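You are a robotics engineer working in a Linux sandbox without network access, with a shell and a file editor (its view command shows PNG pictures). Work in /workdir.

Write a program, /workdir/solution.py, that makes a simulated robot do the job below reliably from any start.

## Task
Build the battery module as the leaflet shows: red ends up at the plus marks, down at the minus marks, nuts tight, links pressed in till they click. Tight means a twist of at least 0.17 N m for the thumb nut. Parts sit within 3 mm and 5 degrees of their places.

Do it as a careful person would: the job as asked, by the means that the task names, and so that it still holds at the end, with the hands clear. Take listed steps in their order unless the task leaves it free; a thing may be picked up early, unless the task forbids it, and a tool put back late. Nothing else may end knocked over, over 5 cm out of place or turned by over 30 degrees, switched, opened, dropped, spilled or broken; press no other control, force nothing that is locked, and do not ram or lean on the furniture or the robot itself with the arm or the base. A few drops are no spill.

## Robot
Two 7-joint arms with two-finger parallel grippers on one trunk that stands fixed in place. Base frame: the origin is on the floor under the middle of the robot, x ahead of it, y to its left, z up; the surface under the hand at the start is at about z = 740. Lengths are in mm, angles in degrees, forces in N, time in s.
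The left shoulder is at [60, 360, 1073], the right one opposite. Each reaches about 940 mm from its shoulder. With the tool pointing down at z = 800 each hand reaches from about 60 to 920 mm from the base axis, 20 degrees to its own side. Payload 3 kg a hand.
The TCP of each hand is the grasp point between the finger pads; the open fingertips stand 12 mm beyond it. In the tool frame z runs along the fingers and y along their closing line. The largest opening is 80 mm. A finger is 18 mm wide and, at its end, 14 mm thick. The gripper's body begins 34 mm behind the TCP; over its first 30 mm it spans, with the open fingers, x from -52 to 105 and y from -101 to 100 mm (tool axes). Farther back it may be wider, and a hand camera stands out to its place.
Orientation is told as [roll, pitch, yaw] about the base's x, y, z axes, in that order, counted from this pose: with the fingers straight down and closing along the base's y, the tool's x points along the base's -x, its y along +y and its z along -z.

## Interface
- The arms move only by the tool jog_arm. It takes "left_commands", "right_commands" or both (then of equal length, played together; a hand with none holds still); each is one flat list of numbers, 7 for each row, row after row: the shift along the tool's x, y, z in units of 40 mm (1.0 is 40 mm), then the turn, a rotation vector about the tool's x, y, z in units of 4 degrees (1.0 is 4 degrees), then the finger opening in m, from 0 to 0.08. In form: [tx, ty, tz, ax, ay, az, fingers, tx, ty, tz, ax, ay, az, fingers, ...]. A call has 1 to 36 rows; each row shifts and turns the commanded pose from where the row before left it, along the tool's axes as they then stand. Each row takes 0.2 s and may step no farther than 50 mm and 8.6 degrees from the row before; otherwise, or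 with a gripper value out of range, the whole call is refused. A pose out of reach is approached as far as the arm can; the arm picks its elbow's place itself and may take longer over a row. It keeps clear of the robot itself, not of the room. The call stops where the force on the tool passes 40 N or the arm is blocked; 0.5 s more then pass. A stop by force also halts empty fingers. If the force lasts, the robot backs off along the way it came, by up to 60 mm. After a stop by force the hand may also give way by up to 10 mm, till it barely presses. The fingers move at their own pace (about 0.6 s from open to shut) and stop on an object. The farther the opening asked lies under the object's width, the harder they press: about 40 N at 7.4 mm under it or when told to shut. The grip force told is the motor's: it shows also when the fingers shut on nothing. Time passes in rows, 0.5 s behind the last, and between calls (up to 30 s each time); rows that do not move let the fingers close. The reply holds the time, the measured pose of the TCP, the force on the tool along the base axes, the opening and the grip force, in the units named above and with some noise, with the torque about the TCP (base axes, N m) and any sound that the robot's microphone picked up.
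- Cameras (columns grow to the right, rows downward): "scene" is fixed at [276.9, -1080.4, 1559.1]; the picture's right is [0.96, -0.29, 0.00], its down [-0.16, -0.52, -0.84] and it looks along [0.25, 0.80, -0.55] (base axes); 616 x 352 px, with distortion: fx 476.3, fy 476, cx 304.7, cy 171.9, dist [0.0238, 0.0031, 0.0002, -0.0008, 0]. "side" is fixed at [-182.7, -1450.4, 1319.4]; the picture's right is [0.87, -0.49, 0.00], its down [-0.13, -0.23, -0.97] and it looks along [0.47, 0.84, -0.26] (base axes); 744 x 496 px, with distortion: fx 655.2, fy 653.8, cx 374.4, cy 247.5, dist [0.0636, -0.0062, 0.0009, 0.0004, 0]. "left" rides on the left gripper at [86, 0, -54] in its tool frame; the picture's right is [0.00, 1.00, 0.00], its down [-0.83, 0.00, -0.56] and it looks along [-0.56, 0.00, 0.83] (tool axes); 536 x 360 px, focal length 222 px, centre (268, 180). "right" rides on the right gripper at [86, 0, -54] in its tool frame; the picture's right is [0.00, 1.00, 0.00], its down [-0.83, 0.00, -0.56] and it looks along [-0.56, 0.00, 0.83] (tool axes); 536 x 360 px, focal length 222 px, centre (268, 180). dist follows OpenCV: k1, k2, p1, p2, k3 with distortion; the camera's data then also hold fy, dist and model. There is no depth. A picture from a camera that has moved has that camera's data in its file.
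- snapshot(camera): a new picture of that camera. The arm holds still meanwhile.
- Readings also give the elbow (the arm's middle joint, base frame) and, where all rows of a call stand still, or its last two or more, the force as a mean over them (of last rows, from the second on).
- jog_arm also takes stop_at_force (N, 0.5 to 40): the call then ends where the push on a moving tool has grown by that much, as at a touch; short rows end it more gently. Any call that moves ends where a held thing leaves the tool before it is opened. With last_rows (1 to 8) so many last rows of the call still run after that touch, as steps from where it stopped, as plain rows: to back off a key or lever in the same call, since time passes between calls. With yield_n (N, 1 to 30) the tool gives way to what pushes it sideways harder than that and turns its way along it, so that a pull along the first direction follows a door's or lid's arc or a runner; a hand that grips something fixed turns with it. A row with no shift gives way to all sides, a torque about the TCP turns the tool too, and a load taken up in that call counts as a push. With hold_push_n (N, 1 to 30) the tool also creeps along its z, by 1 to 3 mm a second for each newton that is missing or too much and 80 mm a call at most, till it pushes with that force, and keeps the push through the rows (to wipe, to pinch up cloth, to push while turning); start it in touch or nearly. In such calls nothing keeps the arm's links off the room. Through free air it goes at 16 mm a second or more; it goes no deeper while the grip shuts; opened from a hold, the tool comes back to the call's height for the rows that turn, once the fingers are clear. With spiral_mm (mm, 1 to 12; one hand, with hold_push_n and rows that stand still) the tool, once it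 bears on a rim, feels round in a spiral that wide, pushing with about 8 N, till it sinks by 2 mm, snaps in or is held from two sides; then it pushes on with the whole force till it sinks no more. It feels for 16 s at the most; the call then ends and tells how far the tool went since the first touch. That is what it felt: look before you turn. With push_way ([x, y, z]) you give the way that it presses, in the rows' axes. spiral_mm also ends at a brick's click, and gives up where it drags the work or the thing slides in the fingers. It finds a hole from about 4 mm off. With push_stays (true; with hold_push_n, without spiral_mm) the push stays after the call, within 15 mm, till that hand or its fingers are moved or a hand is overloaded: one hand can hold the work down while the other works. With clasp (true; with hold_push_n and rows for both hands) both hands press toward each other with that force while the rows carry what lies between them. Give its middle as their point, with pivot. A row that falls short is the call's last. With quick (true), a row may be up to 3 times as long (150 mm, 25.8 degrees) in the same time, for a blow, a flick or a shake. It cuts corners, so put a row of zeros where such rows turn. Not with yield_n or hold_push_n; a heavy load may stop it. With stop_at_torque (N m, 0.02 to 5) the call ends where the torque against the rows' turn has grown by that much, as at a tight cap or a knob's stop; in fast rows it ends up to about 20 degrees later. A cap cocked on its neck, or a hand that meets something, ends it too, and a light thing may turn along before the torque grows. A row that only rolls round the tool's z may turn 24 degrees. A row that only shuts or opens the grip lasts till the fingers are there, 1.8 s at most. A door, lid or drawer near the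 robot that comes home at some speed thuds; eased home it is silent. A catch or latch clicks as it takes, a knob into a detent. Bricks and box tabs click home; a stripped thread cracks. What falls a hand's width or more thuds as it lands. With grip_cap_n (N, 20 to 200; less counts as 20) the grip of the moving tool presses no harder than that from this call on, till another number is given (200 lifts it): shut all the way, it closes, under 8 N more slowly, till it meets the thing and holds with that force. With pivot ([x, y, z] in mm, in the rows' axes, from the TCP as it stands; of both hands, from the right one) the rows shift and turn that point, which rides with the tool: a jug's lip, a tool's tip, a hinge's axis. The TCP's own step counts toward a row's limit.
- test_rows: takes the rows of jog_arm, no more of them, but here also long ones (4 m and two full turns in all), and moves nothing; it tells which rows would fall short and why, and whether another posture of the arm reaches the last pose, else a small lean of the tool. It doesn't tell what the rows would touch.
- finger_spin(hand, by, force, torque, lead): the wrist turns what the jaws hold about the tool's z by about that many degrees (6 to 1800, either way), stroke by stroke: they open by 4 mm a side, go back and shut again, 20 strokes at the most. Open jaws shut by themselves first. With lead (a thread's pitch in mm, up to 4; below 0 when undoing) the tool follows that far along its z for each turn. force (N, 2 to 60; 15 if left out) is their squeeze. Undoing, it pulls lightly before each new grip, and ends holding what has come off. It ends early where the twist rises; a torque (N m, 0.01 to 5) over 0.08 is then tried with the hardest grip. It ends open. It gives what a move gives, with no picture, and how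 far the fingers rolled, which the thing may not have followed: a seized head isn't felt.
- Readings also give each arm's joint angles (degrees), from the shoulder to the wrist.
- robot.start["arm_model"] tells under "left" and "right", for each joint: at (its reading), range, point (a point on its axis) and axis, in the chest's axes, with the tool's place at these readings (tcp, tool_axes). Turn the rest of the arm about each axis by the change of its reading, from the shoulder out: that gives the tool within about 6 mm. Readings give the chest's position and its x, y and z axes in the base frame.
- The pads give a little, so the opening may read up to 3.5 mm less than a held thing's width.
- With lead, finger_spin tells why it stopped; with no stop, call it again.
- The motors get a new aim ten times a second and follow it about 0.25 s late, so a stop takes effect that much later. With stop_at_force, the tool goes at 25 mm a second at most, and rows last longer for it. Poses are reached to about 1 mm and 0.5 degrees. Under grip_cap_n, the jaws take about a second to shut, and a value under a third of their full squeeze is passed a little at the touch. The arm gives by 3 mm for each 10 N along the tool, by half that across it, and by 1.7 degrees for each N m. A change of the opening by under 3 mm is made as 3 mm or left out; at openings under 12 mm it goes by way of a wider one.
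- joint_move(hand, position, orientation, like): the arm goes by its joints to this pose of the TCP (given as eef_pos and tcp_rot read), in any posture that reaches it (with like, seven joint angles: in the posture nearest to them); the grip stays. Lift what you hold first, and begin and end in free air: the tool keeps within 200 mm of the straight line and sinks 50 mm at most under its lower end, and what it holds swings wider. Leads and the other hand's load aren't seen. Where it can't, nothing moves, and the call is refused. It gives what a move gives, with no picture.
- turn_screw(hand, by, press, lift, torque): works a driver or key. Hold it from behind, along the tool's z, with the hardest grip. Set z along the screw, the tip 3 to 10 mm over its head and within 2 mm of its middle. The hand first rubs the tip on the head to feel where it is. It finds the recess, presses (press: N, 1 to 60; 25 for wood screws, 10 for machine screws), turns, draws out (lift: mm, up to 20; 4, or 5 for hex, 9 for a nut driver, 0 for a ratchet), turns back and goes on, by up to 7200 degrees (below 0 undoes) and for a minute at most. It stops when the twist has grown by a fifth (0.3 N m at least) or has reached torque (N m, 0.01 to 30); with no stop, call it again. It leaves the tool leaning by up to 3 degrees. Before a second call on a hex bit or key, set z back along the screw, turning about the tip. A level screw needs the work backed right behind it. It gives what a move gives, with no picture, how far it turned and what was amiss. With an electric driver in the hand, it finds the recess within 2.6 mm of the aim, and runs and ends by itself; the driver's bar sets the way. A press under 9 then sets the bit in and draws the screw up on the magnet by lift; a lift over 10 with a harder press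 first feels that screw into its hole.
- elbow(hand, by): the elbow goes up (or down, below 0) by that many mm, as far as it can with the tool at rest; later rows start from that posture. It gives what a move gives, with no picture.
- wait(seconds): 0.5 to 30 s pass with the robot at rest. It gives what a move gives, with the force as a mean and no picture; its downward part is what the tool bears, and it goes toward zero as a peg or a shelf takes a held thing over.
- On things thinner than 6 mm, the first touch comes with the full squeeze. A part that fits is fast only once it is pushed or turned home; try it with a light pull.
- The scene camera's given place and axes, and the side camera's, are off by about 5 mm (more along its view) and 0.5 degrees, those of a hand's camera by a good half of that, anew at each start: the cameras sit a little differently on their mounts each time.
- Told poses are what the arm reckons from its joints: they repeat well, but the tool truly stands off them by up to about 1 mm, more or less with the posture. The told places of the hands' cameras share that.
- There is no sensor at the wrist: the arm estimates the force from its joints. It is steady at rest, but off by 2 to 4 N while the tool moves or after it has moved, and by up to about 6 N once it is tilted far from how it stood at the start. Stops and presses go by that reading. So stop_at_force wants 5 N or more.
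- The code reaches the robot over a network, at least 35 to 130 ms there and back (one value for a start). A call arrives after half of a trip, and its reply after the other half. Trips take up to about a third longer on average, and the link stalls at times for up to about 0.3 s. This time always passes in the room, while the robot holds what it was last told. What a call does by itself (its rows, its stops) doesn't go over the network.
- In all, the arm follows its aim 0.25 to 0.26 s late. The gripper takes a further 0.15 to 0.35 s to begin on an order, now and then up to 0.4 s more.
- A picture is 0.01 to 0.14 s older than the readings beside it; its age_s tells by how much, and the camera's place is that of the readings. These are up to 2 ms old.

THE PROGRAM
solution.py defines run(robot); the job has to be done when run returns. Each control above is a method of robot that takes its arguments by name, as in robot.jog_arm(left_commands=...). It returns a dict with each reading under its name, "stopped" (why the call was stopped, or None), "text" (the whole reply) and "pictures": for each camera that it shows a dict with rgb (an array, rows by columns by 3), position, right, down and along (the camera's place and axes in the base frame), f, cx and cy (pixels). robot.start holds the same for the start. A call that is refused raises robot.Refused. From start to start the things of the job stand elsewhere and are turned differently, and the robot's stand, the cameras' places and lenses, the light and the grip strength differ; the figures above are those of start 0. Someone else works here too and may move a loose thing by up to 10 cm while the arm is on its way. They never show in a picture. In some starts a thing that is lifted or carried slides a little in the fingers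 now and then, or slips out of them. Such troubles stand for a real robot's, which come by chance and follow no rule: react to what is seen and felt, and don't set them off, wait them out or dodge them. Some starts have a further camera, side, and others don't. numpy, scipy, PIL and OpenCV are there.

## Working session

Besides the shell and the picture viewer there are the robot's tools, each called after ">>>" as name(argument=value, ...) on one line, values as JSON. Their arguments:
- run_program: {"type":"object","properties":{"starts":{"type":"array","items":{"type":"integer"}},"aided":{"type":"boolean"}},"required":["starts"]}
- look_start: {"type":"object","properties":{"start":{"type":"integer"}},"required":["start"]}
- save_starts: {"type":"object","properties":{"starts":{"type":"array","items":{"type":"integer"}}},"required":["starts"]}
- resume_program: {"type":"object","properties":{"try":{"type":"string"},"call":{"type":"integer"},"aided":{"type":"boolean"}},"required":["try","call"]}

Start 0 reads:
clock: 0.0
left_eef_pos: [478.2, 215.7, 1064.3]
left_tcp_rot: [0.0, 0.0, 0.0]
left_ft_force: [0.0, 0.0, 0.0]
left_moment: [0.0, 0.0, 0.0]
left_gripper_width: 80.0
left_finger_force: 0.1
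left_joint angles: [10.7, -17.8, 7.9, 138.7, 2.8, 58.9, 16.8]
left_elbow: [40.1, 352.0, 1399.0]
right_eef_pos: [493.5, -226.6, 1064.4]
right_tcp_rot: [0.0, 0.0, 0.0]
right_ft_force: [0.0, 0.0, 0.0]
right_moment: [0.0, 0.0, 0.0]
right_gripper_width: 80.0
right_finger_force: 0.1
right_joint angles: [7.0, -15.9, 9.6, 136.8, 3.1, 58.9, 14.7]
right_elbow: [50.1, -346.9, 1399.0]
chest position: [-0.0, 0.0, 1072.9]
chest axes: [[1.0, 0.0, 0.0], [0.0, 1.0, 0.0], [0.0, 0.0, 1.0]]
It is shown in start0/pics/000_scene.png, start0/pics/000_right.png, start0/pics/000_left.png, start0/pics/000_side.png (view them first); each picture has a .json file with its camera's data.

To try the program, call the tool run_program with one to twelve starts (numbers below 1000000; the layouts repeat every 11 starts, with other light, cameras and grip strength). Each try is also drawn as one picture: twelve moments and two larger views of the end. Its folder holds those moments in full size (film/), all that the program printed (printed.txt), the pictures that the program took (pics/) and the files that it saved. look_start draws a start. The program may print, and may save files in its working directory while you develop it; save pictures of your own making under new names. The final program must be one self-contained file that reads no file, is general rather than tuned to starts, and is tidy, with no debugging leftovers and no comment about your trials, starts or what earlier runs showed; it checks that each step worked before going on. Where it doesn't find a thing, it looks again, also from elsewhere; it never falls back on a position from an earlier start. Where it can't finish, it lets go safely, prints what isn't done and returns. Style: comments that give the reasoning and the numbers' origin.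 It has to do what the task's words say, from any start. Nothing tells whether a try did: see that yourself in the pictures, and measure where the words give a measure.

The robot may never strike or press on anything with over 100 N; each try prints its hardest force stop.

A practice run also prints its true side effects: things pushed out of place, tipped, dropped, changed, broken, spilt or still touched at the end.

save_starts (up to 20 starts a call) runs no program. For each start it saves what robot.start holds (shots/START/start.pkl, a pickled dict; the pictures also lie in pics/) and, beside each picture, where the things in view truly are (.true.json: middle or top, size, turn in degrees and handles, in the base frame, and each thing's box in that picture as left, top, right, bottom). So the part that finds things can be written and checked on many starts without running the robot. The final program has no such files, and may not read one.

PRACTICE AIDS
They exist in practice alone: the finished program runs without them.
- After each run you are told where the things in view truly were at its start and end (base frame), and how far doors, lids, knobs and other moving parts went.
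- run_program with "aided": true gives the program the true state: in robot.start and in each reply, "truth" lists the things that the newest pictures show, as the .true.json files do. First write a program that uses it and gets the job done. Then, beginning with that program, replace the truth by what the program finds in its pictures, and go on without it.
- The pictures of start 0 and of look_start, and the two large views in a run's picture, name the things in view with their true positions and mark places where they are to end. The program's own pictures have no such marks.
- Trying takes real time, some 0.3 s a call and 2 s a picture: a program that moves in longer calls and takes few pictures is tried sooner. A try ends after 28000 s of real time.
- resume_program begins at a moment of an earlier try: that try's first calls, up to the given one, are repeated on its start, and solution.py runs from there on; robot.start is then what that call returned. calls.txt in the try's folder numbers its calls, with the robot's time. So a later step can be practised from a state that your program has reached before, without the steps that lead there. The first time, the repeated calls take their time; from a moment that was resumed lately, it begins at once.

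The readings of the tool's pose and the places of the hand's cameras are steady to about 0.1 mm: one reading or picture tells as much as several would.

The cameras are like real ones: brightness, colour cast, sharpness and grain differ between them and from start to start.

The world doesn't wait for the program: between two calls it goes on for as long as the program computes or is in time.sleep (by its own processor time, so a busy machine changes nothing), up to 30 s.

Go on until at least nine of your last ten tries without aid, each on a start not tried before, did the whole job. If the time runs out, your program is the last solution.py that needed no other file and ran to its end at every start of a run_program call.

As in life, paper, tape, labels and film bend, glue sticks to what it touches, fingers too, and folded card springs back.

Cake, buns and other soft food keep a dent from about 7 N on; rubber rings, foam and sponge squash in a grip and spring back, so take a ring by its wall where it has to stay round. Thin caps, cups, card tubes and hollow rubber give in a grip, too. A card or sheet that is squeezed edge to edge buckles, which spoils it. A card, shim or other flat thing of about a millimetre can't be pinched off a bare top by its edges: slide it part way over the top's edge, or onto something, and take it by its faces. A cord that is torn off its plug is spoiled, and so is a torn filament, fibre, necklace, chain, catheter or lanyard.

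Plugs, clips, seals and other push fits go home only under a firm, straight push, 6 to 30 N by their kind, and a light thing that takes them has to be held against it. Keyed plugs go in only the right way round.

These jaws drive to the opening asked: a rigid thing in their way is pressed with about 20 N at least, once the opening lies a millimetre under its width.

```bash
cd /workdir; ls -laR . | head -50; for f in start0/pics/*.json; do echo $f; cat $f; echo; done; nproc; free -g; python3 -c "import cv2, scipy, numpy; print(cv2.__version__, scipy.__version__, numpy.__version__)"
```

```text
.:
total 16
drwxr-xr-x  4 agent agent 4096 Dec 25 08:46 .
drwxr-xr-x 22 root  root  4096 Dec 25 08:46 ..
drwxr-xr-x  2 agent agent 4096 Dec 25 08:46 pics
drwxr-xr-x  3 agent agent 4096 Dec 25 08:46 start0

./pics:
total 8
drwxr-xr-x 2 agent agent 4096 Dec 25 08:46 .
drwxr-xr-x 4 agent agent 4096 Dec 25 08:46 ..

./start0:
total 12
drwxr-xr-x 3 agent agent 4096 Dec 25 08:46 .
drwxr-xr-x 4 agent agent 4096 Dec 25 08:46 ..
drwxr-xr-x 2 agent agent 4096 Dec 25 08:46 pics

./start0/pics:
total 1340
drwxr-xr-x 2 agent agent   4096 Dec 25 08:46 .
drwxr-xr-x 3 agent agent   4096 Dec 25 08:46 ..
-rw-r--r-- 1 agent agent    195 Jan  1  1970 000_left.json
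-rw-r--r-- 1 agent agent 257510 Jan  1  1970 000_left.png
-rw-r--r-- 1 agent agent    195 Jan  1  1970 000_right.json
-rw-r--r-- 1 agent agent 247204 Jan  1  1970 000_right.png
-rw-r--r-- 1 agent agent    274 Jan  1  1970 000_scene.json
-rw-r--r-- 1 agent agent 341423 Jan  1  1970 000_scene.png
-rw-r--r-- 1 agent agent    275 Jan  1  1970 000_side.json
-rw-r--r-- 1 agent agent 495422 Jan  1  1970 000_side.png
start0/pics/000_left.json
{"position": [392.2, 215.3, 1117.7], "right": [0.0011, 1.0, -0.0003], "down": [0.8266, -0.0008, 0.5627], "along": [0.5627, -0.0008, -0.8266], "f": 222.4, "cx": 268.0, "cy": 180.0, "age_s": 0.047}
start0/pics/000_right.json
{"position": [407.6, -226.8, 1118.0], "right": [0.0015, 1.0, 0.0002], "down": [0.8266, -0.0014, 0.5627], "along": [0.5627, -0.0006, -0.8266], "f": 222.4, "cx": 268.0, "cy": 180.0, "age_s": 0.036}
start0/pics/000_scene.json
{"position": [276.9, -1080.4, 1559.1], "right": [0.9558, -0.2942, 0.0], "down": [-0.1614, -0.5245, -0.836], "along": [0.2459, 0.799, -0.5488], "f": 476.3, "cx": 304.7, "cy": 171.9, "fy": 476.0, "dist": [0.0238, 0.0031, 0.0002, -0.0008, 0], "model": "radial", "age_s": 0.029}
start0/pics/000_side.json
{"position": [-182.7, -1450.4, 1319.4], "right": [0.8728, -0.488, 0.0], "down": [-0.1265, -0.2263, -0.9658], "along": [0.4713, 0.843, -0.2593], "f": 655.2, "cx": 374.4, "cy": 247.5, "fy": 653.8, "dist": [0.0636, -0.0062, 0.0009, 0.0004, 0], "model": "radial", "age_s": 0.031}
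2
               total        used        free      shared  buff/cache   available
Mem:               3           0           3           0           0           3
Swap:              0           0           0
4.12.0 1.16.1 2.3.5
```

View /workdir/start0/pics/000_scene.png

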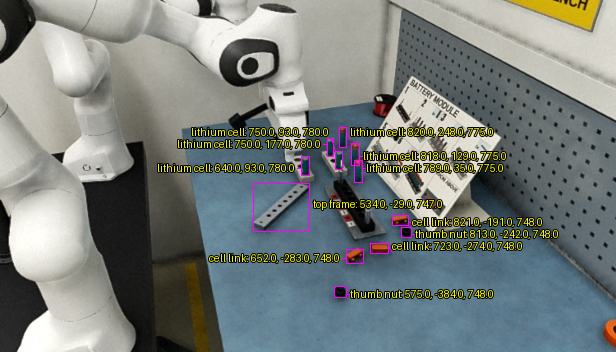

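View /workdir/start0/pics/000_right.png

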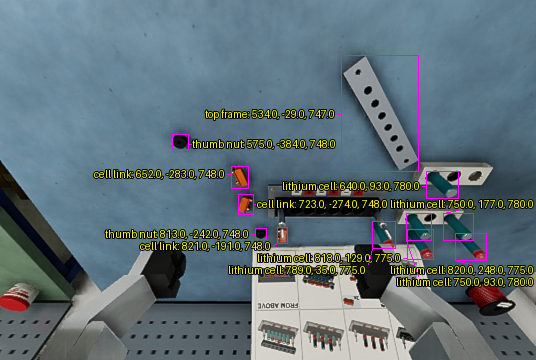

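View /workdir/start0/pics/000_left.png

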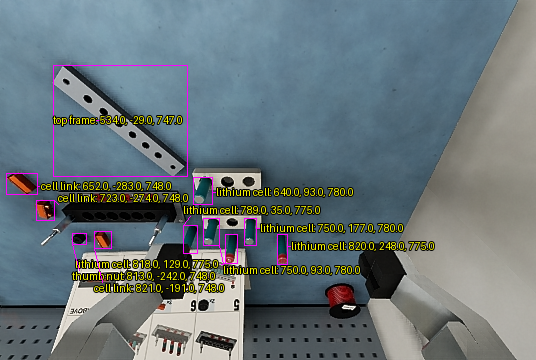

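View /workdir/start0/pics/000_side.png

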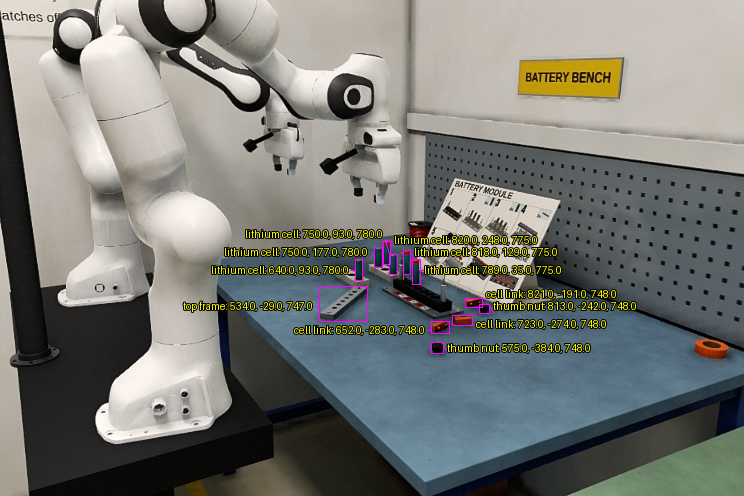

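>>> save_starts(starts=[0,1,2,3,4,5,6,7,8,9,10,11,12,13,14,15,16,17,18,19])

```text
shots/0: start.pkl, pics/000_scene.true.json, pics/000_right.true.json, pics/000_left.true.json, pics/000_side.true.json
shots/1: start.pkl, pics/000_scene.true.json, pics/000_right.true.json, pics/000_left.true.json, pics/000_side.true.json
shots/2: start.pkl, pics/000_scene.true.json, pics/000_right.true.json, pics/000_left.true.json, pics/000_side.true.json
shots/3: start.pkl, pics/000_scene.true.json, pics/000_right.true.json, pics/000_left.true.json, pics/000_side.true.json
shots/4: start.pkl, pics/000_scene.true.json, pics/000_right.true.json, pics/000_left.true.json, pics/000_side.true.json
shots/5: start.pkl, pics/000_scene.true.json, pics/000_right.true.json, pics/000_left.true.json, pics/000_side.true.json
shots/6: start.pkl, pics/000_scene.true.json, pics/000_right.true.json, pics/000_left.true.json, pics/000_side.true.json
shots/7: start.pkl, pics/000_scene.true.json, pics/000_right.true.json, pics/000_left.true.json, pics/000_side.true.json
shots/8: start.pkl, pics/000_scene.true.json, pics/000_right.true.json, pics/000_left.true.json, pics/000_side.true.json
shots/9: start.pkl, pics/000_scene.true.json, pics/000_right.true.json, pics/000_left.true.json, pics/000_side.true.json
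shots/10: start.pkl, pics/000_scene.true.json, pics/000_right.true.json, pics/000_left.true.json, pics/000_side.true.json
shots/11: start.pkl, pics/000_scene.true.json, pics/000_right.true.json, pics/000_left.true.json, pics/000_side.true.json
shots/12: start.pkl, pics/000_scene.true.json, pics/000_right.true.json, pics/000_left.true.json, pics/000_side.true.json
shots/13: start.pkl, pics/000_scene.true.json, pics/000_right.true.json, pics/000_left.true.json, pics/000_side.true.json
shots/14: start.pkl, pics/000_scene.true.json, pics/000_right.true.json, pics/000_left.true.json, pics/000_side.true.json
shots/15: start.pkl, pics/000_scene.true.json, pics/000_right.true.json, pics/000_left.true.json, pics/000_side.true.json
shots/16: start.pkl, pics/000_scene.true.json, pics/000_right.true.json, pics/000_left.true.json, pics/000_side.true.json
shots/17: start.pkl, pics/000_scene.true.json, pics/000_right.true.json, pics/000_left.true.json, pics/000_side.true.json
shots/18: start.pkl, pics/000_scene.true.json, pics/000_right.true.json, pics/000_left.true.json, pics/000_side.true.json
shots/19: start.pkl, pics/000_scene.true.json, pics/000_right.true.json, pics/000_left.true.json, pics/000_side.true.json
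```

```bash
cd /workdir; ls -R shots/0; cat shots/0/pics/000_left.true.json; echo; python3 -c "
import pickle
s=pickle.load(open('shots/0/start.pkl','rb'))
for k,v in s.items():
    if k=='pictures':
        for c,p in v.items(): print(c,{a:(b.shape if a=='rgb' else b) for a,b in p.items()})
    else: print(k,':',v)
"; pip list 2>/dev/null
```

```text
shots/0:
pics
start.pkl

shots/0/pics:
000_left.json
000_left.png
000_left.true.json
000_right.json
000_right.png
000_right.true.json
000_scene.json
000_scene.png
000_scene.true.json
000_side.json
000_side.png
000_side.true.json
{"time_s": 0.0, "things": [{"name": "lithium cell", "centre": [820.0, 248.0, 775.0], "size": [21.0, 21.0, 70.0], "yaw": 160.0, "tilt": 0, "foot_top_z": [740.0, 810.0], "box": [277, 234, 287, 264]}, {"name": "lithium cell", "centre": [818.0, 129.0, 775.0], "size": [21.0, 21.0, 70.0], "yaw": 54.0, "tilt": 0, "foot_top_z": [740.0, 810.0], "box": [225, 234, 237, 263]}, {"name": "lithium cell", "centre": [640.0, 93.0, 780.0], "size": [21.0, 21.0, 70.0], "yaw": -90.0, "tilt": 180, "foot_top_z": [745.0, 815.0], "box": [193, 177, 212, 204]}, {"name": "lithium cell", "centre": [750.0, 177.0, 780.0], "size": [21.0, 21.0, 70.0], "yaw": -90.0, "tilt": 180, "foot_top_z": [745.0, 815.0], "box": [244, 218, 256, 245]}, {"name": "lithium cell", "centre": [789.0, 35.0, 775.0], "size": [21.0, 21.0, 70.0], "yaw": -61.0, "tilt": 0, "foot_top_z": [740.0, 810.0], "box": [183, 225, 197, 253]}, {"name": "lithium cell", "centre": [750.0, 93.0, 780.0], "size": [21.0, 21.0, 70.0], "yaw": -90.0, "tilt": 180, "foot_top_z": [745.0, 815.0], "box": [203, 218, 219, 245]}, {"name": "top frame", "centre": [534.0, -29.0, 747.0], "size": [222.0, 36.0, 15.0], "yaw": 40.0, "tilt": 0, "foot_top_z": [740.0, 755.0], "box": [53, 65, 187, 176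]}, {"name": "thumb nut", "centre": [575.0, -384.0, 748.0], "size": [25.0, 25.0, 17.0], "yaw": -82.0, "tilt": 0, "foot_top_z": [740.0, 757.0]}, {"name": "thumb nut", "centre": [813.0, -242.0, 748.0], "size": [25.0, 25.0, 17.0], "yaw": -20.0, "tilt": 0, "foot_top_z": [740.0, 757.0], "box": [72, 233, 86, 244]}, {"name": "cell link", "centre": [652.0, -283.0, 748.0], "size": [44.0, 16.0, 23.0], "yaw": -161.0, "tilt": 92, "foot_top_z": [739.0, 756.0], "box": [6, 173, 37, 194]}, {"name": "cell link", "centre": [723.0, -274.0, 748.0], "size": [44.0, 16.0, 23.0], "yaw": -18.0, "tilt": 92, "foot_top_z": [739.0, 756.0], "box": [36, 200, 54, 220]}, {"name": "cell link", "centre": [821.0, -191.0, 748.0], "size": [44.0, 16.0, 23.0], "yaw": 180.0, "tilt": 92, "foot_top_z": [739.0, 756.0], "box": [94, 231, 111, 248]}]}
stopped : None
text : clock: 0.0
left_eef_pos: [478.2, 215.7, 1064.3]
left_tcp_rot: [0.0, 0.0, 0.0]
left_ft_force: [0.0, 0.0, 0.0]
left_moment: [0.0, 0.0, 0.0]
left_gripper_width: 80.0
left_finger_force: 0.1
left_joint angles: [10.7, -17.8, 7.9, 138.7, 2.8, 58.9, 16.8]
left_elbow: [40.1, 352.0, 1399.0]
right_eef_pos: [493.5, -226.6, 1064.4]
right_tcp_rot: [0.0, 0.0, 0.0]
right_ft_force: [0.0, 0.0, 0.0]
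right_moment: [0.0, 0.0, 0.0]
right_gripper_width: 80.0
right_finger_force: 0.1
right_joint angles: [7.0, -15.9, 9.6, 136.8, 3.1, 58.9, 14.7]
right_elbow: [50.1, -346.9, 1399.0]
chest position: [-0.0, 0.0, 1072.9]
chest axes: [[1.0, 0.0, 0.0], [0.0, 1.0, 0.0], [0.0, 0.0, 1.0]]
clock : 0.0
left_eef_pos : [478.2, 215.7, 1064.3]
left_tcp_rot : [0.0, 0.0, 0.0]
left_ft_force : [0.0, 0.0, 0.0]
left_moment : [0.0, 0.0, 0.0]
left_gripper_width : 80.0
left_finger_force : 0.1
left_joint angles : [10.7, -17.8, 7.9, 138.7, 2.8, 58.9, 16.8]
left_elbow : [40.1, 352.0, 1399.0]
right_eef_pos : [493.5, -226.6, 1064.4]
right_tcp_rot : [0.0, 0.0, 0.0]
right_ft_force : [0.0, 0.0, 0.0]
right_moment : [0.0, 0.0, 0.0]
right_gripper_width : 80.0
right_finger_force : 0.1
right_joint angles : [7.0, -15.9, 9.6, 136.8, 3.1, 58.9, 14.7]
right_elbow : [50.1, -346.9, 1399.0]
chest position : [-0.0, 0.0, 1072.9]
chest axes : [[1.0, 0.0, 0.0], [0.0, 1.0, 0.0], [0.0, 0.0, 1.0]]
scene {'position': array([  276.9, -1080.4,  1559.1]), 'right': array([ 0.9558, -0.2942,  0.    ]), 'down': array([-0.1614, -0.5245, -0.836 ]), 'along': array([ 0.2459,  0.799 , -0.5488]), 'f': 476.3, 'cx': 304.7, 'cy': 171.9, 'fy': 476.0, 'dist': array([ 0.0238,  0.0031,  0.0002, -0.0008,  0.    ]), 'model': 'radial', 'age_s': 0.029, 'rgb': (352, 616, 3)}
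right {'position': array([ 407.6, -226.8, 1118. ]), 'right': array([1.5e-03, 1.0e+00, 2.0e-04]), 'down': array([ 0.8266, -0.0014,  0.5627]), 'along': array([ 5.627e-01, -6.000e-04, -8.266e-01]), 'f': 222.4, 'cx': 268.0, 'cy': 180.0, 'age_s': 0.036, 'rgb': (360, 536, 3)}
left {'position': array([ 392.2,  215.3, 1117.7]), 'right': array([ 1.1e-03,  1.0e+00, -3.0e-04]), 'down': array([ 8.266e-01, -8.000e-04,  5.627e-01]), 'along': array([ 5.627e-01, -8.000e-04, -8.266e-01]), 'f': 222.4, 'cx': 268.0, 'cy': 180.0, 'age_s': 0.047, 'rgb': (360, 536, 3)}
side {'position': array([ -182.7, -1450.4,  1319.4]), 'right': array([ 0.8728, -0.488 ,  0.    ]), 'down': array([-0.1265, -0.2263, -0.9658]), 'along': array([ 0.4713,  0.843 , -0.2593]), 'f': 655.2, 'cx': 374.4, 'cy': 247.5, 'fy': 653.8, 'dist': array([ 0.0636, -0.0062,  0.0009,  0.0004,  0.    ]), 'model': 'radial', 'age_s': 0.031, 'rgb': (496, 744, 3)}
arm_model : {'left': {'at': [10.74, -17.78, 7.88, 138.74, 2.82, 58.91, 16.81], 'range': [[-164.0, 164.0], [-99.0, 99.0], [-164.0, 164.0], [6.0, 174.0], [-164.0, 164.0], [-33.0, 179.0], [-209.0, 119.0]], 'point': [[60.0, 360.0, 0.0], [60.0, 360.0, 0.0], [-34.8, 378.0, 300.9], [39.5, 352.4, 325.9], [393.9, 241.2, 198.2], [393.9, 241.2, 198.2], [478.2, 215.7, 91.2]], 'axis': [[0.0, 0.0, -1.0], [0.1863, 0.9825, 0.0], [0.3, -0.0569, -0.9522], [0.3128, 0.9489, 0.0419], [-0.8199, 0.2475, 0.5163], [0.2888, 0.9574, -0.0003], [0.0, 0.0003, 1.0]], 'slides': [False, False, False, False, False, False, False], 'tcp': [478.2, 215.7, -8.8], 'tool_axes': [[-1.0, -0.0004, 0.0], [-0.0004, 1.0, -0.0003], [0.0, -0.0003, -1.0]]}, 'right': {'at': [6.99, -15.87, 9.62, 136.79, 3.08, 58.91, 14.66], 'range': [[-164.0, 164.0], [-99.0, 99.0], [-164.0, 164.0], [6.0, 174.0], [-164.0, 164.0], [-33.0, 179.0],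 [-209.0, 119.0]], 'point': [[60.0, -360.0, 0.0], [60.0, -360.0, 0.0], [-25.8, -370.5, 304.0], [50.2, -347.3, 326.2], [408.4, -249.0, 198.4], [408.4, -249.0, 198.4], [493.5, -226.7, 91.4]], 'axis': [[0.0, 0.0, 1.0], [-0.1216, 0.9926, 0.0], [-0.2715, -0.0333, 0.9619], [-0.2795, 0.9591, -0.0457], [0.8284, 0.2168, -0.5164], [-0.253, 0.9675, 0.0003], [-0.0001, 0.0003, -1.0]], 'slides': [False, False, False, False, False, False, False], 'tcp': [493.5, -226.7, -8.6], 'tool_axes': [[-1.0, 0.0001, 0.0001], [0.0001, 1.0, 0.0003], [-0.0001, 0.0003, -1.0]]}}
```

```bash
cd /workdir; mkdir -p w; cat > w/a.py <<'E'
import json,glob,pickle,cv2,numpy as np
for s in range(20):
    th={}
    for f in glob.glob(f'shots/{s}/pics/*.true.json'):
        for t in json.load(open(f))['things']:
            th[(t['name'],tuple(t['centre']))]=t
    st=pickle.load(open(f'shots/{s}/start.pkl','rb'))
    print('== start',s,st['left_eef_pos'],st['right_eef_pos'],st['chest position'],list(st['pictures']), st['pictures']['left']['f'],st['pictures']['right']['f'])
    if s<13:
      for k in sorted(th): print('  ',k[0],k[1],th[k]['size'],th[k]['yaw'],th[k]['tilt'],th[k]['foot_top_z'], {a:b for a,b in th[k].items() if a not in('name','centre','size','yaw','tilt','foot_top_z','box')})
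E
python3 w/a.py
```

```text
== start 0 [478.2, 215.7, 1064.3] [493.5, -226.6, 1064.4] [-0.0, 0.0, 1072.9] ['scene', 'right', 'left', 'side'] 222.4 222.4
   cell link (652.0, -283.0, 748.0) [44.0, 16.0, 23.0] -161.0 92 [739.0, 756.0] {}
   cell link (723.0, -274.0, 748.0) [44.0, 16.0, 23.0] -18.0 92 [739.0, 756.0] {}
   cell link (821.0, -191.0, 748.0) [44.0, 16.0, 23.0] 180.0 92 [739.0, 756.0] {}
   lithium cell (640.0, 93.0, 780.0) [21.0, 21.0, 70.0] -90.0 180 [745.0, 815.0] {}
   lithium cell (750.0, 93.0, 780.0) [21.0, 21.0, 70.0] -90.0 180 [745.0, 815.0] {}
   lithium cell (750.0, 177.0, 780.0) [21.0, 21.0, 70.0] -90.0 180 [745.0, 815.0] {}
   lithium cell (789.0, 35.0, 775.0) [21.0, 21.0, 70.0] -61.0 0 [740.0, 810.0] {}
   lithium cell (818.0, 129.0, 775.0) [21.0, 21.0, 70.0] 54.0 0 [740.0, 810.0] {}
   lithium cell (820.0, 248.0, 775.0) [21.0, 21.0, 70.0] 160.0 0 [740.0, 810.0] {}
   thumb nut (575.0, -384.0, 748.0) [25.0, 25.0, 17.0] -82.0 0 [740.0, 757.0] {}
   thumb nut (813.0, -242.0, 748.0) [25.0, 25.0, 17.0] -20.0 0 [740.0, 757.0] {}
   top frame (534.0, -29.0, 747.0) [222.0, 36.0, 15.0] 40.0 0 [740.0, 755.0] {}
== start 1 [494.5, 365.5, 1130.5] [655.2, -130.6, 1068.1] [-0.1, 0.1, 1072.9] ['scene', 'right', 'left', 'side'] 222.4 222.4
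   cell link (488.0, 56.0, 748.0) [44.0, 16.0, 23.0] 12.0 92 [739.0, 756.0] {}
   cell link (552.0, -82.0, 748.0) [44.0, 16.0, 23.0] -110.0 92 [739.0, 756.0] {}
   cell link (664.0, -170.0, 751.0) [44.0, 16.0, 23.0] -62.0 0 [740.0, 763.0] {}
   leaflet (874.0, -62.0, 873.0) [420.0, 193.0, 265.0] -96.0 0 [740.0, 1005.0] {}
   lithium cell (444.0, 225.0, 775.0) [21.0, 21.0, 70.0] 97.0 0 [740.0, 810.0] {}
   lithium cell (560.0, 399.0, 775.0) [21.0, 21.0, 70.0] 75.0 0 [740.0, 810.0] {}
   lithium cell (586.0, 53.0, 775.0) [21.0, 21.0, 70.0] 142.0 0 [740.0, 810.0] {}
   lithium cell (590.0, 243.0, 780.0) [21.0, 21.0, 70.0] -90.0 180 [745.0, 815.0] {}
   lithium cell (700.0, 243.0, 780.0) [21.0, 21.0, 70.0] -90.0 180 [745.0, 815.0] {}
   lithium cell (700.0, 327.0, 780.0) [21.0, 21.0, 70.0] -90.0 180 [745.0, 815.0] {}
   thumb nut (486.0, -241.0, 748.0) [25.0, 25.0, 17.0] -80.0 0 [740.0, 757.0] {}
   thumb nut (555.0, -235.0, 748.0) [25.0, 25.0, 17.0] 19.0 0 [740.0, 757.0] {}
   top frame (472.0, 162.0, 747.0) [222.0, 36.0, 15.0] -7.0 0 [740.0, 755.0] {}
== start 2 [512.5, 371.2, 1062.5] [667.5, -131.8, 1047.3] [-0.0, -0.2, 1073.0] ['scene', 'right', 'left', 'side'] 222.4 222.4
   cell link (628.0, 12.0, 748.0) [44.0, 16.0, 23.0] -98.0 92 [739.0, 756.0] {}
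   cell link (649.0, -118.0, 748.0) [44.0, 16.0, 23.0] 46.0 92 [739.0, 756.0] {}
   cell link (729.0, -127.0, 748.0) [44.0, 16.0, 23.0] 108.0 92 [739.0, 756.0] {}
   leaflet (956.0, -22.0, 873.0) [420.0, 193.0, 265.0] -79.0 0 [740.0, 1005.0] {}
   lithium cell (579.0, 183.0, 775.0) [21.0, 21.0, 70.0] -20.0 0 [740.0, 810.0] {}
   lithium cell (640.0, 243.0, 780.0) [21.0, 21.0, 70.0] -90.0 180 [745.0, 815.0] {}
   lithium cell (647.0, 139.0, 775.0) [21.0, 21.0, 70.0] -34.0 0 [740.0, 810.0] {}
   lithium cell (695.0, 213.0, 775.0) [21.0, 21.0, 70.0] -22.0 0 [740.0, 810.0] {}
   lithium cell (750.0, 243.0, 780.0) [21.0, 21.0, 70.0] -90.0 180 [745.0, 815.0] {}
   lithium cell (750.0, 327.0, 780.0) [21.0, 21.0, 70.0] -90.0 180 [745.0, 815.0] {}
   thumb nut (720.0, -195.0, 748.0) [25.0, 25.0, 17.0] -142.0 0 [740.0, 757.0] {}
   thumb nut (752.0, -302.0, 748.0) [25.0, 25.0, 17.0] 124.0 0 [740.0, 757.0] {}
   top frame (476.0, 91.0, 747.0) [222.0, 36.0, 15.0] -168.0 0 [740.0, 755.0] {}
== start 3 [644.2, 269.6, 1084.7] [633.0, -147.4, 1051.6] [0.1, -0.2, 1072.8] ['scene', 'right', 'left', 'side'] 222.4 222.4
   cell link (669.0, -58.0, 748.0) [44.0, 16.0, 23.0] -179.0 92 [739.0, 756.0] {}
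   cell link (673.0, -134.0, 748.0) [44.0, 16.0, 23.0] 39.0 92 [739.0, 756.0] {}
   cell link (754.0, -161.0, 748.0) [44.0, 16.0, 23.0] -153.0 92 [739.0, 756.0] {}
   lithium cell (668.0, 102.0, 775.0) [21.0, 21.0, 70.0] 161.0 0 [740.0, 810.0] {}
   lithium cell (690.0, 193.0, 780.0) [21.0, 21.0, 70.0] -90.0 180 [745.0, 815.0] {}
   lithium cell (778.0, 340.0, 775.0) [21.0, 21.0, 70.0] 9.0 0 [740.0, 810.0] {}
   lithium cell (800.0, 193.0, 780.0) [21.0, 21.0, 70.0] -90.0 180 [745.0, 815.0] {}
   lithium cell (800.0, 277.0, 780.0) [21.0, 21.0, 70.0] -90.0 180 [745.0, 815.0] {}
   lithium cell (901.0, 382.0, 775.0) [21.0, 21.0, 70.0] 152.0 0 [740.0, 810.0] {}
   thumb nut (574.0, -154.0, 748.0) [25.0, 25.0, 17.0] 107.0 0 [740.0, 757.0] {}
   thumb nut (757.0, -268.0, 748.0) [25.0, 25.0, 17.0] 12.0 0 [740.0, 757.0] {}
   top frame (557.0, 83.0, 747.0) [222.0, 36.0, 15.0] 77.0 0 [740.0, 755.0] {}
== start 4 [572.2, 290.2, 1129.3] [623.9, -229.8, 1118.3] [-0.1, -0.1, 1073.0] ['scene', 'right', 'left', 'side'] 222.4 222.4
   cell link (471.0, -191.0, 748.0) [44.0, 16.0, 23.0] -103.0 92 [739.0, 756.0] {}
   cell link (625.0, -209.0, 751.0) [44.0, 16.0, 23.0] -110.0 0 [740.0, 763.0] {}
   cell link (712.0, -162.0, 748.0) [44.0, 16.0, 23.0] 97.0 92 [739.0, 756.0] {}
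   lithium cell (524.0, 124.0, 775.0) [21.0, 21.0, 70.0] 104.0 0 [740.0, 810.0] {}
   lithium cell (590.0, 193.0, 780.0) [21.0, 21.0, 70.0] -90.0 180 [745.0, 815.0] {}
   lithium cell (700.0, 193.0, 780.0) [21.0, 21.0, 70.0] -90.0 180 [745.0, 815.0] {}
   lithium cell (700.0, 277.0, 780.0) [21.0, 21.0, 70.0] -90.0 180 [745.0, 815.0] {}
   lithium cell (761.0, 28.0, 775.0) [21.0, 21.0, 70.0] 56.0 0 [740.0, 810.0] {}
   lithium cell (761.0, 137.0, 775.0) [21.0, 21.0, 70.0] -43.0 0 [740.0, 810.0] {}
   thumb nut (715.0, -323.0, 748.0) [25.0, 25.0, 17.0] -179.0 0 [740.0, 757.0] {}
   thumb nut (767.0, -218.0, 748.0) [25.0, 25.0, 17.0] 53.0 0 [740.0, 757.0] {}
   top frame (500.0, -53.0, 747.0) [222.0, 36.0, 15.0] -128.0 0 [740.0, 755.0] {}
== start 5 [567.9, 391.0, 1060.3] [530.5, -113.2, 1108.6] [-0.1, -0.1, 1073.0] ['scene', 'right', 'left', 'side'] 222.4 222.4
   cell link (572.0, -146.0, 748.0) [44.0, 16.0, 23.0] 159.0 92 [739.0, 756.0] {}
   cell link (767.0, -117.0, 748.0) [44.0, 16.0, 23.0] -167.0 92 [739.0, 756.0] {}
   cell link (859.0, -1.0, 748.0) [44.0, 16.0, 23.0] 73.0 92 [739.0, 756.0] {}
   lithium cell (638.0, 202.0, 775.0) [21.0, 21.0, 70.0] -38.0 0 [740.0, 810.0] {}
   lithium cell (690.0, 243.0, 780.0) [21.0, 21.0, 70.0] -90.0 180 [745.0, 815.0] {}
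   lithium cell (760.0, 213.0, 775.0) [21.0, 21.0, 70.0] 88.0 0 [740.0, 810.0] {}
   lithium cell (800.0, 243.0, 780.0) [21.0, 21.0, 70.0] -90.0 180 [745.0, 815.0] {}
   lithium cell (800.0, 327.0, 780.0) [21.0, 21.0, 70.0] -90.0 180 [745.0, 815.0] {}
   lithium cell (857.0, 149.0, 775.0) [21.0, 21.0, 70.0] 112.0 0 [740.0, 810.0] {}
   thumb nut (731.0, -284.0, 748.0) [25.0, 25.0, 17.0] 115.0 0 [740.0, 757.0] {}
   thumb nut (855.0, -208.0, 748.0) [25.0, 25.0, 17.0] 53.0 0 [740.0, 757.0] {}
   top frame (607.0, 12.0, 747.0) [222.0, 36.0, 15.0] -47.0 0 [740.0, 755.0] {}
== start 6 [579.2, 193.1, 1084.0] [524.1, -248.4, 1110.5] [-0.2, 0.1, 1073.1] ['scene', 'right', 'left', 'side'] 222.4 222.4
   cell link (469.0, -196.0, 748.0) [44.0, 16.0, 23.0] 159.0 92 [739.0, 756.0] {}
   cell link (609.0, -255.0, 748.0) [44.0, 16.0, 23.0] -62.0 92 [739.0, 756.0] {}
   cell link (667.0, -321.0, 748.0) [44.0, 16.0, 23.0] 166.0 92 [739.0, 756.0] {}
   lithium cell (496.0, -121.0, 775.0) [21.0, 21.0, 70.0] -82.0 0 [740.0, 810.0] {}
   lithium cell (553.0, 41.0, 775.0) [21.0, 21.0, 70.0] -167.0 0 [740.0, 810.0] {}
   lithium cell (590.0, 93.0, 780.0) [21.0, 21.0, 70.0] -90.0 180 [745.0, 815.0] {}
   lithium cell (700.0, 93.0, 780.0) [21.0, 21.0, 70.0] -90.0 180 [745.0, 815.0] {}
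   lithium cell (700.0, 177.0, 780.0) [21.0, 21.0, 70.0] -90.0 180 [745.0, 815.0] {}
   lithium cell (801.0, 97.0, 775.0) [21.0, 21.0, 70.0] 43.0 0 [740.0, 810.0] {}
   thumb nut (447.0, -261.0, 748.0) [25.0, 25.0, 17.0] 93.0 0 [740.0, 757.0] {}
   thumb nut (589.0, -376.0, 748.0) [25.0, 25.0, 17.0] -87.0 0 [740.0, 757.0] {}
   top frame (756.0, -192.0, 747.0) [222.0, 36.0, 15.0] 94.0 0 [740.0, 755.0] {}
== start 7 [513.4, 152.1, 1041.2] [575.5, -371.2, 1103.3] [0.0, 0.0, 1072.9] ['scene', 'right', 'left', 'side'] 222.4 222.4
   cell link (482.0, -313.0, 748.0) [44.0, 16.0, 23.0] -176.0 92 [739.0, 756.0] {}
   cell link (580.0, -218.0, 748.0) [44.0, 16.0, 23.0] 25.0 92 [739.0, 756.0] {}
   cell link (759.0, -119.0, 748.0) [44.0, 16.0, 23.0] -153.0 92 [739.0, 756.0] {}
   lithium cell (488.0, 55.0, 775.0) [21.0, 21.0, 70.0] -154.0 0 [740.0, 810.0] {}
   lithium cell (590.0, 93.0, 780.0) [21.0, 21.0, 70.0] -90.0 180 [745.0, 815.0] {}
   lithium cell (700.0, 93.0, 780.0) [21.0, 21.0, 70.0] -90.0 180 [745.0, 815.0] {}
   lithium cell (700.0, 177.0, 780.0) [21.0, 21.0, 70.0] -90.0 180 [745.0, 815.0] {}
   lithium cell (750.0, -65.0, 775.0) [21.0, 21.0, 70.0] 117.0 0 [740.0, 810.0] {}
   lithium cell (769.0, 44.0, 775.0) [21.0, 21.0, 70.0] -156.0 0 [740.0, 810.0] {}
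   thumb nut (599.0, -379.0, 748.0) [25.0, 25.0, 17.0] 17.0 0 [740.0, 757.0] {}
   thumb nut (781.0, -369.0, 748.0) [25.0, 25.0, 17.0] 98.0 0 [740.0, 757.0] {}
   top frame (463.0, -93.0, 747.0) [222.0, 36.0, 15.0] -83.0 0 [740.0, 755.0] {}
== start 8 [472.9, 266.5, 1115.9] [497.9, -148.1, 1029.2] [0.0, -0.0, 1072.9] ['scene', 'right', 'left', 'side'] 222.4 222.4
   cell link (649.0, -92.0, 748.0) [44.0, 16.0, 23.0] 74.0 92 [739.0, 756.0] {}
   cell link (705.0, -185.0, 748.0) [44.0, 16.0, 23.0] -100.0 92 [739.0, 756.0] {}
   cell link (869.0, -163.0, 748.0) [44.0, 16.0, 23.0] -49.0 92 [739.0, 756.0] {}
   lithium cell (603.0, 282.0, 775.0) [21.0, 21.0, 70.0] -114.0 0 [740.0, 810.0] {}
   lithium cell (690.0, 193.0, 780.0) [21.0, 21.0, 70.0] -90.0 180 [745.0, 815.0] {}
   lithium cell (800.0, 193.0, 780.0) [21.0, 21.0, 70.0] -90.0 180 [745.0, 815.0] {}
   lithium cell (800.0, 277.0, 780.0) [21.0, 21.0, 70.0] -90.0 180 [745.0, 815.0] {}
   lithium cell (865.0, 114.0, 775.0) [21.0, 21.0, 70.0] -84.0 0 [740.0, 810.0] {}
   lithium cell (949.0, 277.0, 775.0) [21.0, 21.0, 70.0] 59.0 0 [740.0, 810.0] {}
   thumb nut (633.0, -324.0, 748.0) [25.0, 25.0, 17.0] -77.0 0 [740.0, 757.0] {}
   thumb nut (758.0, -338.0, 748.0) [25.0, 25.0, 17.0] 41.0 0 [740.0, 757.0] {}
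   top frame (599.0, 80.0, 747.0) [222.0, 36.0, 15.0] 110.0 0 [740.0, 755.0] {}
== start 9 [641.0, 234.8, 1032.2] [588.2, -238.4, 1095.9] [-0.0, -0.1, 1072.9] ['scene', 'right', 'left', 'side'] 222.4 222.4
   cell link (595.0, -256.0, 748.0) [44.0, 16.0, 23.0] 54.0 92 [739.0, 756.0] {}
   cell link (632.0, -174.0, 748.0) [44.0, 16.0, 23.0] -153.0 92 [739.0, 756.0] {}
   cell link (754.0, -146.0, 748.0) [44.0, 16.0, 23.0] 156.0 92 [739.0, 756.0] {}
   lithium cell (414.0, 210.0, 775.0) [21.0, 21.0, 70.0] -47.0 0 [740.0, 810.0] {}
   lithium cell (584.0, 77.0, 775.0) [21.0, 21.0, 70.0] 101.0 0 [740.0, 810.0] {}
   lithium cell (590.0, 193.0, 780.0) [21.0, 21.0, 70.0] -90.0 180 [745.0, 815.0] {}
   lithium cell (700.0, 193.0, 780.0) [21.0, 21.0, 70.0] -90.0 180 [745.0, 815.0] {}
   lithium cell (700.0, 277.0, 780.0) [21.0, 21.0, 70.0] -90.0 180 [745.0, 815.0] {}
   lithium cell (753.0, -6.0, 775.0) [21.0, 21.0, 70.0] -2.0 0 [740.0, 810.0] {}
   thumb nut (447.0, -174.0, 748.0) [25.0, 25.0, 17.0] -41.0 0 [740.0, 757.0] {}
   thumb nut (757.0, -336.0, 748.0) [25.0, 25.0, 17.0] -152.0 0 [740.0, 757.0] {}
   top frame (486.0, -19.0, 747.0) [222.0, 36.0, 15.0] 104.0 0 [740.0, 755.0] {}
== start 10 [551.1, 340.7, 1039.1] [623.6, -198.8, 1083.1] [0.0, 0.1, 1073.0] ['scene', 'right', 'left', 'side'] 222.4 222.4
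   cell link (540.0, -75.0, 748.0) [44.0, 16.0, 23.0] -10.0 92 [739.0, 756.0] {}
   cell link (678.0, -164.0, 748.0) [44.0, 16.0, 23.0] 158.0 92 [739.0, 756.0] {}
   cell link (709.0, -101.0, 748.0) [44.0, 16.0, 23.0] -21.0 92 [739.0, 756.0] {}
   lithium cell (583.0, 335.0, 775.0) [21.0, 21.0, 70.0] 177.0 0 [740.0, 810.0] {}
   lithium cell (690.0, 243.0, 780.0) [21.0, 21.0, 70.0] -90.0 180 [745.0, 815.0] {}
   lithium cell (746.0, 254.0, 775.0) [21.0, 21.0, 70.0] -78.0 0 [740.0, 810.0] {}
   lithium cell (800.0, 243.0, 780.0) [21.0, 21.0, 70.0] -90.0 180 [745.0, 815.0] {}
   lithium cell (800.0, 327.0, 780.0) [21.0, 21.0, 70.0] -90.0 180 [745.0, 815.0] {}
   lithium cell (859.0, 187.0, 775.0) [21.0, 21.0, 70.0] 21.0 0 [740.0, 810.0] {}
   thumb nut (625.0, -251.0, 748.0) [25.0, 25.0, 17.0] -166.0 0 [740.0, 757.0] {}
   thumb nut (770.0, -172.0, 748.0) [25.0, 25.0, 17.0] -131.0 0 [740.0, 757.0] {}
   top frame (509.0, 87.0, 747.0) [222.0, 36.0, 15.0] -41.0 0 [740.0, 755.0] {}
== start 11 [644.4, 215.5, 1078.8] [525.5, -193.3, 1038.0] [0.0, -0.1, 1073.0] ['scene', 'right', 'left', 'side'] 222.4 222.4
   cell link (652.0, -283.0, 748.0) [44.0, 16.0, 23.0] -161.0 92 [739.0, 756.0] {}
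   cell link (723.0, -274.0, 748.0) [44.0, 16.0, 23.0] -18.0 92 [739.0, 756.0] {}
   cell link (821.0, -191.0, 748.0) [44.0, 16.0, 23.0] 180.0 92 [739.0, 756.0] {}
   lithium cell (640.0, 93.0, 780.0) [21.0, 21.0, 70.0] -90.0 180 [745.0, 815.0] {}
   lithium cell (750.0, 93.0, 780.0) [21.0, 21.0, 70.0] -90.0 180 [745.0, 815.0] {}
   lithium cell (750.0, 177.0, 780.0) [21.0, 21.0, 70.0] -90.0 180 [745.0, 815.0] {}
   lithium cell (789.0, 35.0, 775.0) [21.0, 21.0, 70.0] -61.0 0 [740.0, 810.0] {}
   lithium cell (818.0, 129.0, 775.0) [21.0, 21.0, 70.0] 54.0 0 [740.0, 810.0] {}
   lithium cell (820.0, 248.0, 775.0) [21.0, 21.0, 70.0] 160.0 0 [740.0, 810.0] {}
   thumb nut (575.0, -384.0, 748.0) [25.0, 25.0, 17.0] -82.0 0 [740.0, 757.0] {}
   thumb nut (813.0, -242.0, 748.0) [25.0, 25.0, 17.0] -20.0 0 [740.0, 757.0] {}
   top frame (534.0, -29.0, 747.0) [222.0, 36.0, 15.0] 40.0 0 [740.0, 755.0] {}
== start 12 [492.4, 419.8, 1114.5] [409.1, -35.9, 1095.6] [0.3, -0.1, 1073.3] ['scene', 'right', 'left', 'side'] 222.4 222.4
   cell link (488.0, 56.0, 748.0) [44.0, 16.0, 23.0] 12.0 92 [739.0, 756.0] {}
   cell link (552.0, -82.0, 748.0) [44.0, 16.0, 23.0] -110.0 92 [739.0, 756.0] {}
   cell link (664.0, -170.0, 751.0) [44.0, 16.0, 23.0] -62.0 0 [740.0, 763.0] {}
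   lithium cell (444.0, 225.0, 775.0) [21.0, 21.0, 70.0] 97.0 0 [740.0, 810.0] {}
   lithium cell (560.0, 399.0, 775.0) [21.0, 21.0, 70.0] 75.0 0 [740.0, 810.0] {}
   lithium cell (586.0, 53.0, 775.0) [21.0, 21.0, 70.0] 142.0 0 [740.0, 810.0] {}
   lithium cell (590.0, 243.0, 780.0) [21.0, 21.0, 70.0] -90.0 180 [745.0, 815.0] {}
   lithium cell (700.0, 243.0, 780.0) [21.0, 21.0, 70.0] -90.0 180 [745.0, 815.0] {}
   lithium cell (700.0, 327.0, 780.0) [21.0, 21.0, 70.0] -90.0 180 [745.0, 815.0] {}
   thumb nut (486.0, -241.0, 748.0) [25.0, 25.0, 17.0] -80.0 0 [740.0, 757.0] {}
   thumb nut (555.0, -235.0, 748.0) [25.0, 25.0, 17.0] 19.0 0 [740.0, 757.0] {}
   top frame (472.0, 162.0, 747.0) [222.0, 36.0, 15.0] -7.0 0 [740.0, 755.0] {}
== start 13 [550.2, 411.6, 1103.5] [404.8, -65.1, 1071.0] [-0.0, -0.1, 1073.1] ['scene', 'right', 'left', 'side'] 222.4 222.4
== start 14 [491.5, 278.1, 1054.3] [652.9, -183.8, 1126.3] [-0.0, -0.1, 1073.1] ['scene', 'right', 'left', 'side'] 222.4 222.4
== start 15 [544.6, 227.2, 1040.3] [649.3, -249.2, 1030.9] [0.2, -0.0, 1073.0] ['scene', 'right', 'left', 'side'] 222.4 222.4
== start 16 [545.2, 251.9, 1042.8] [540.4, -187.9, 1025.7] [0.0, -0.1, 1073.1] ['scene', 'right', 'left', 'side'] 222.4 222.4
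== start 17 [631.5, 117.2, 1129.3] [594.6, -293.4, 1079.5] [0.1, 0.1, 1072.9] ['scene', 'right', 'left', 'side'] 222.4 222.4
== start 18 [477.2, 204.7, 1102.4] [570.0, -264.9, 1089.8] [-0.0, -0.1, 1073.1] ['scene', 'right', 'left', 'side'] 222.4 222.4
== start 19 [494.4, 217.9, 1105.3] [518.0, -187.6, 1118.2] [0.1, -0.1, 1073.0] ['scene', 'right', 'left', 'side'] 222.4 222.4
```

```bash
cd /workdir; cat > w/m.py <<'E'
import pickle,cv2,numpy as np
for part,rng in enumerate([range(0,4),range(4,8),range(8,12)]):
    rows=[]
    for s in rng:
        st=pickle.load(open(f'shots/{s}/start.pkl','rb'))
        P=st['pictures']
        r=np.hstack([cv2.rotate(P['left']['rgb'],cv2.ROTATE_180),cv2.rotate(P['right']['rgb'],cv2.ROTATE_180),cv2.resize(P['scene']['rgb'],(630,360))])
        rows.append(r)
    cv2.imwrite(f'w/m{part}.png',np.vstack(rows)[:,:,::-1])
E
python3 w/m.py
```

```text
(no output)
```

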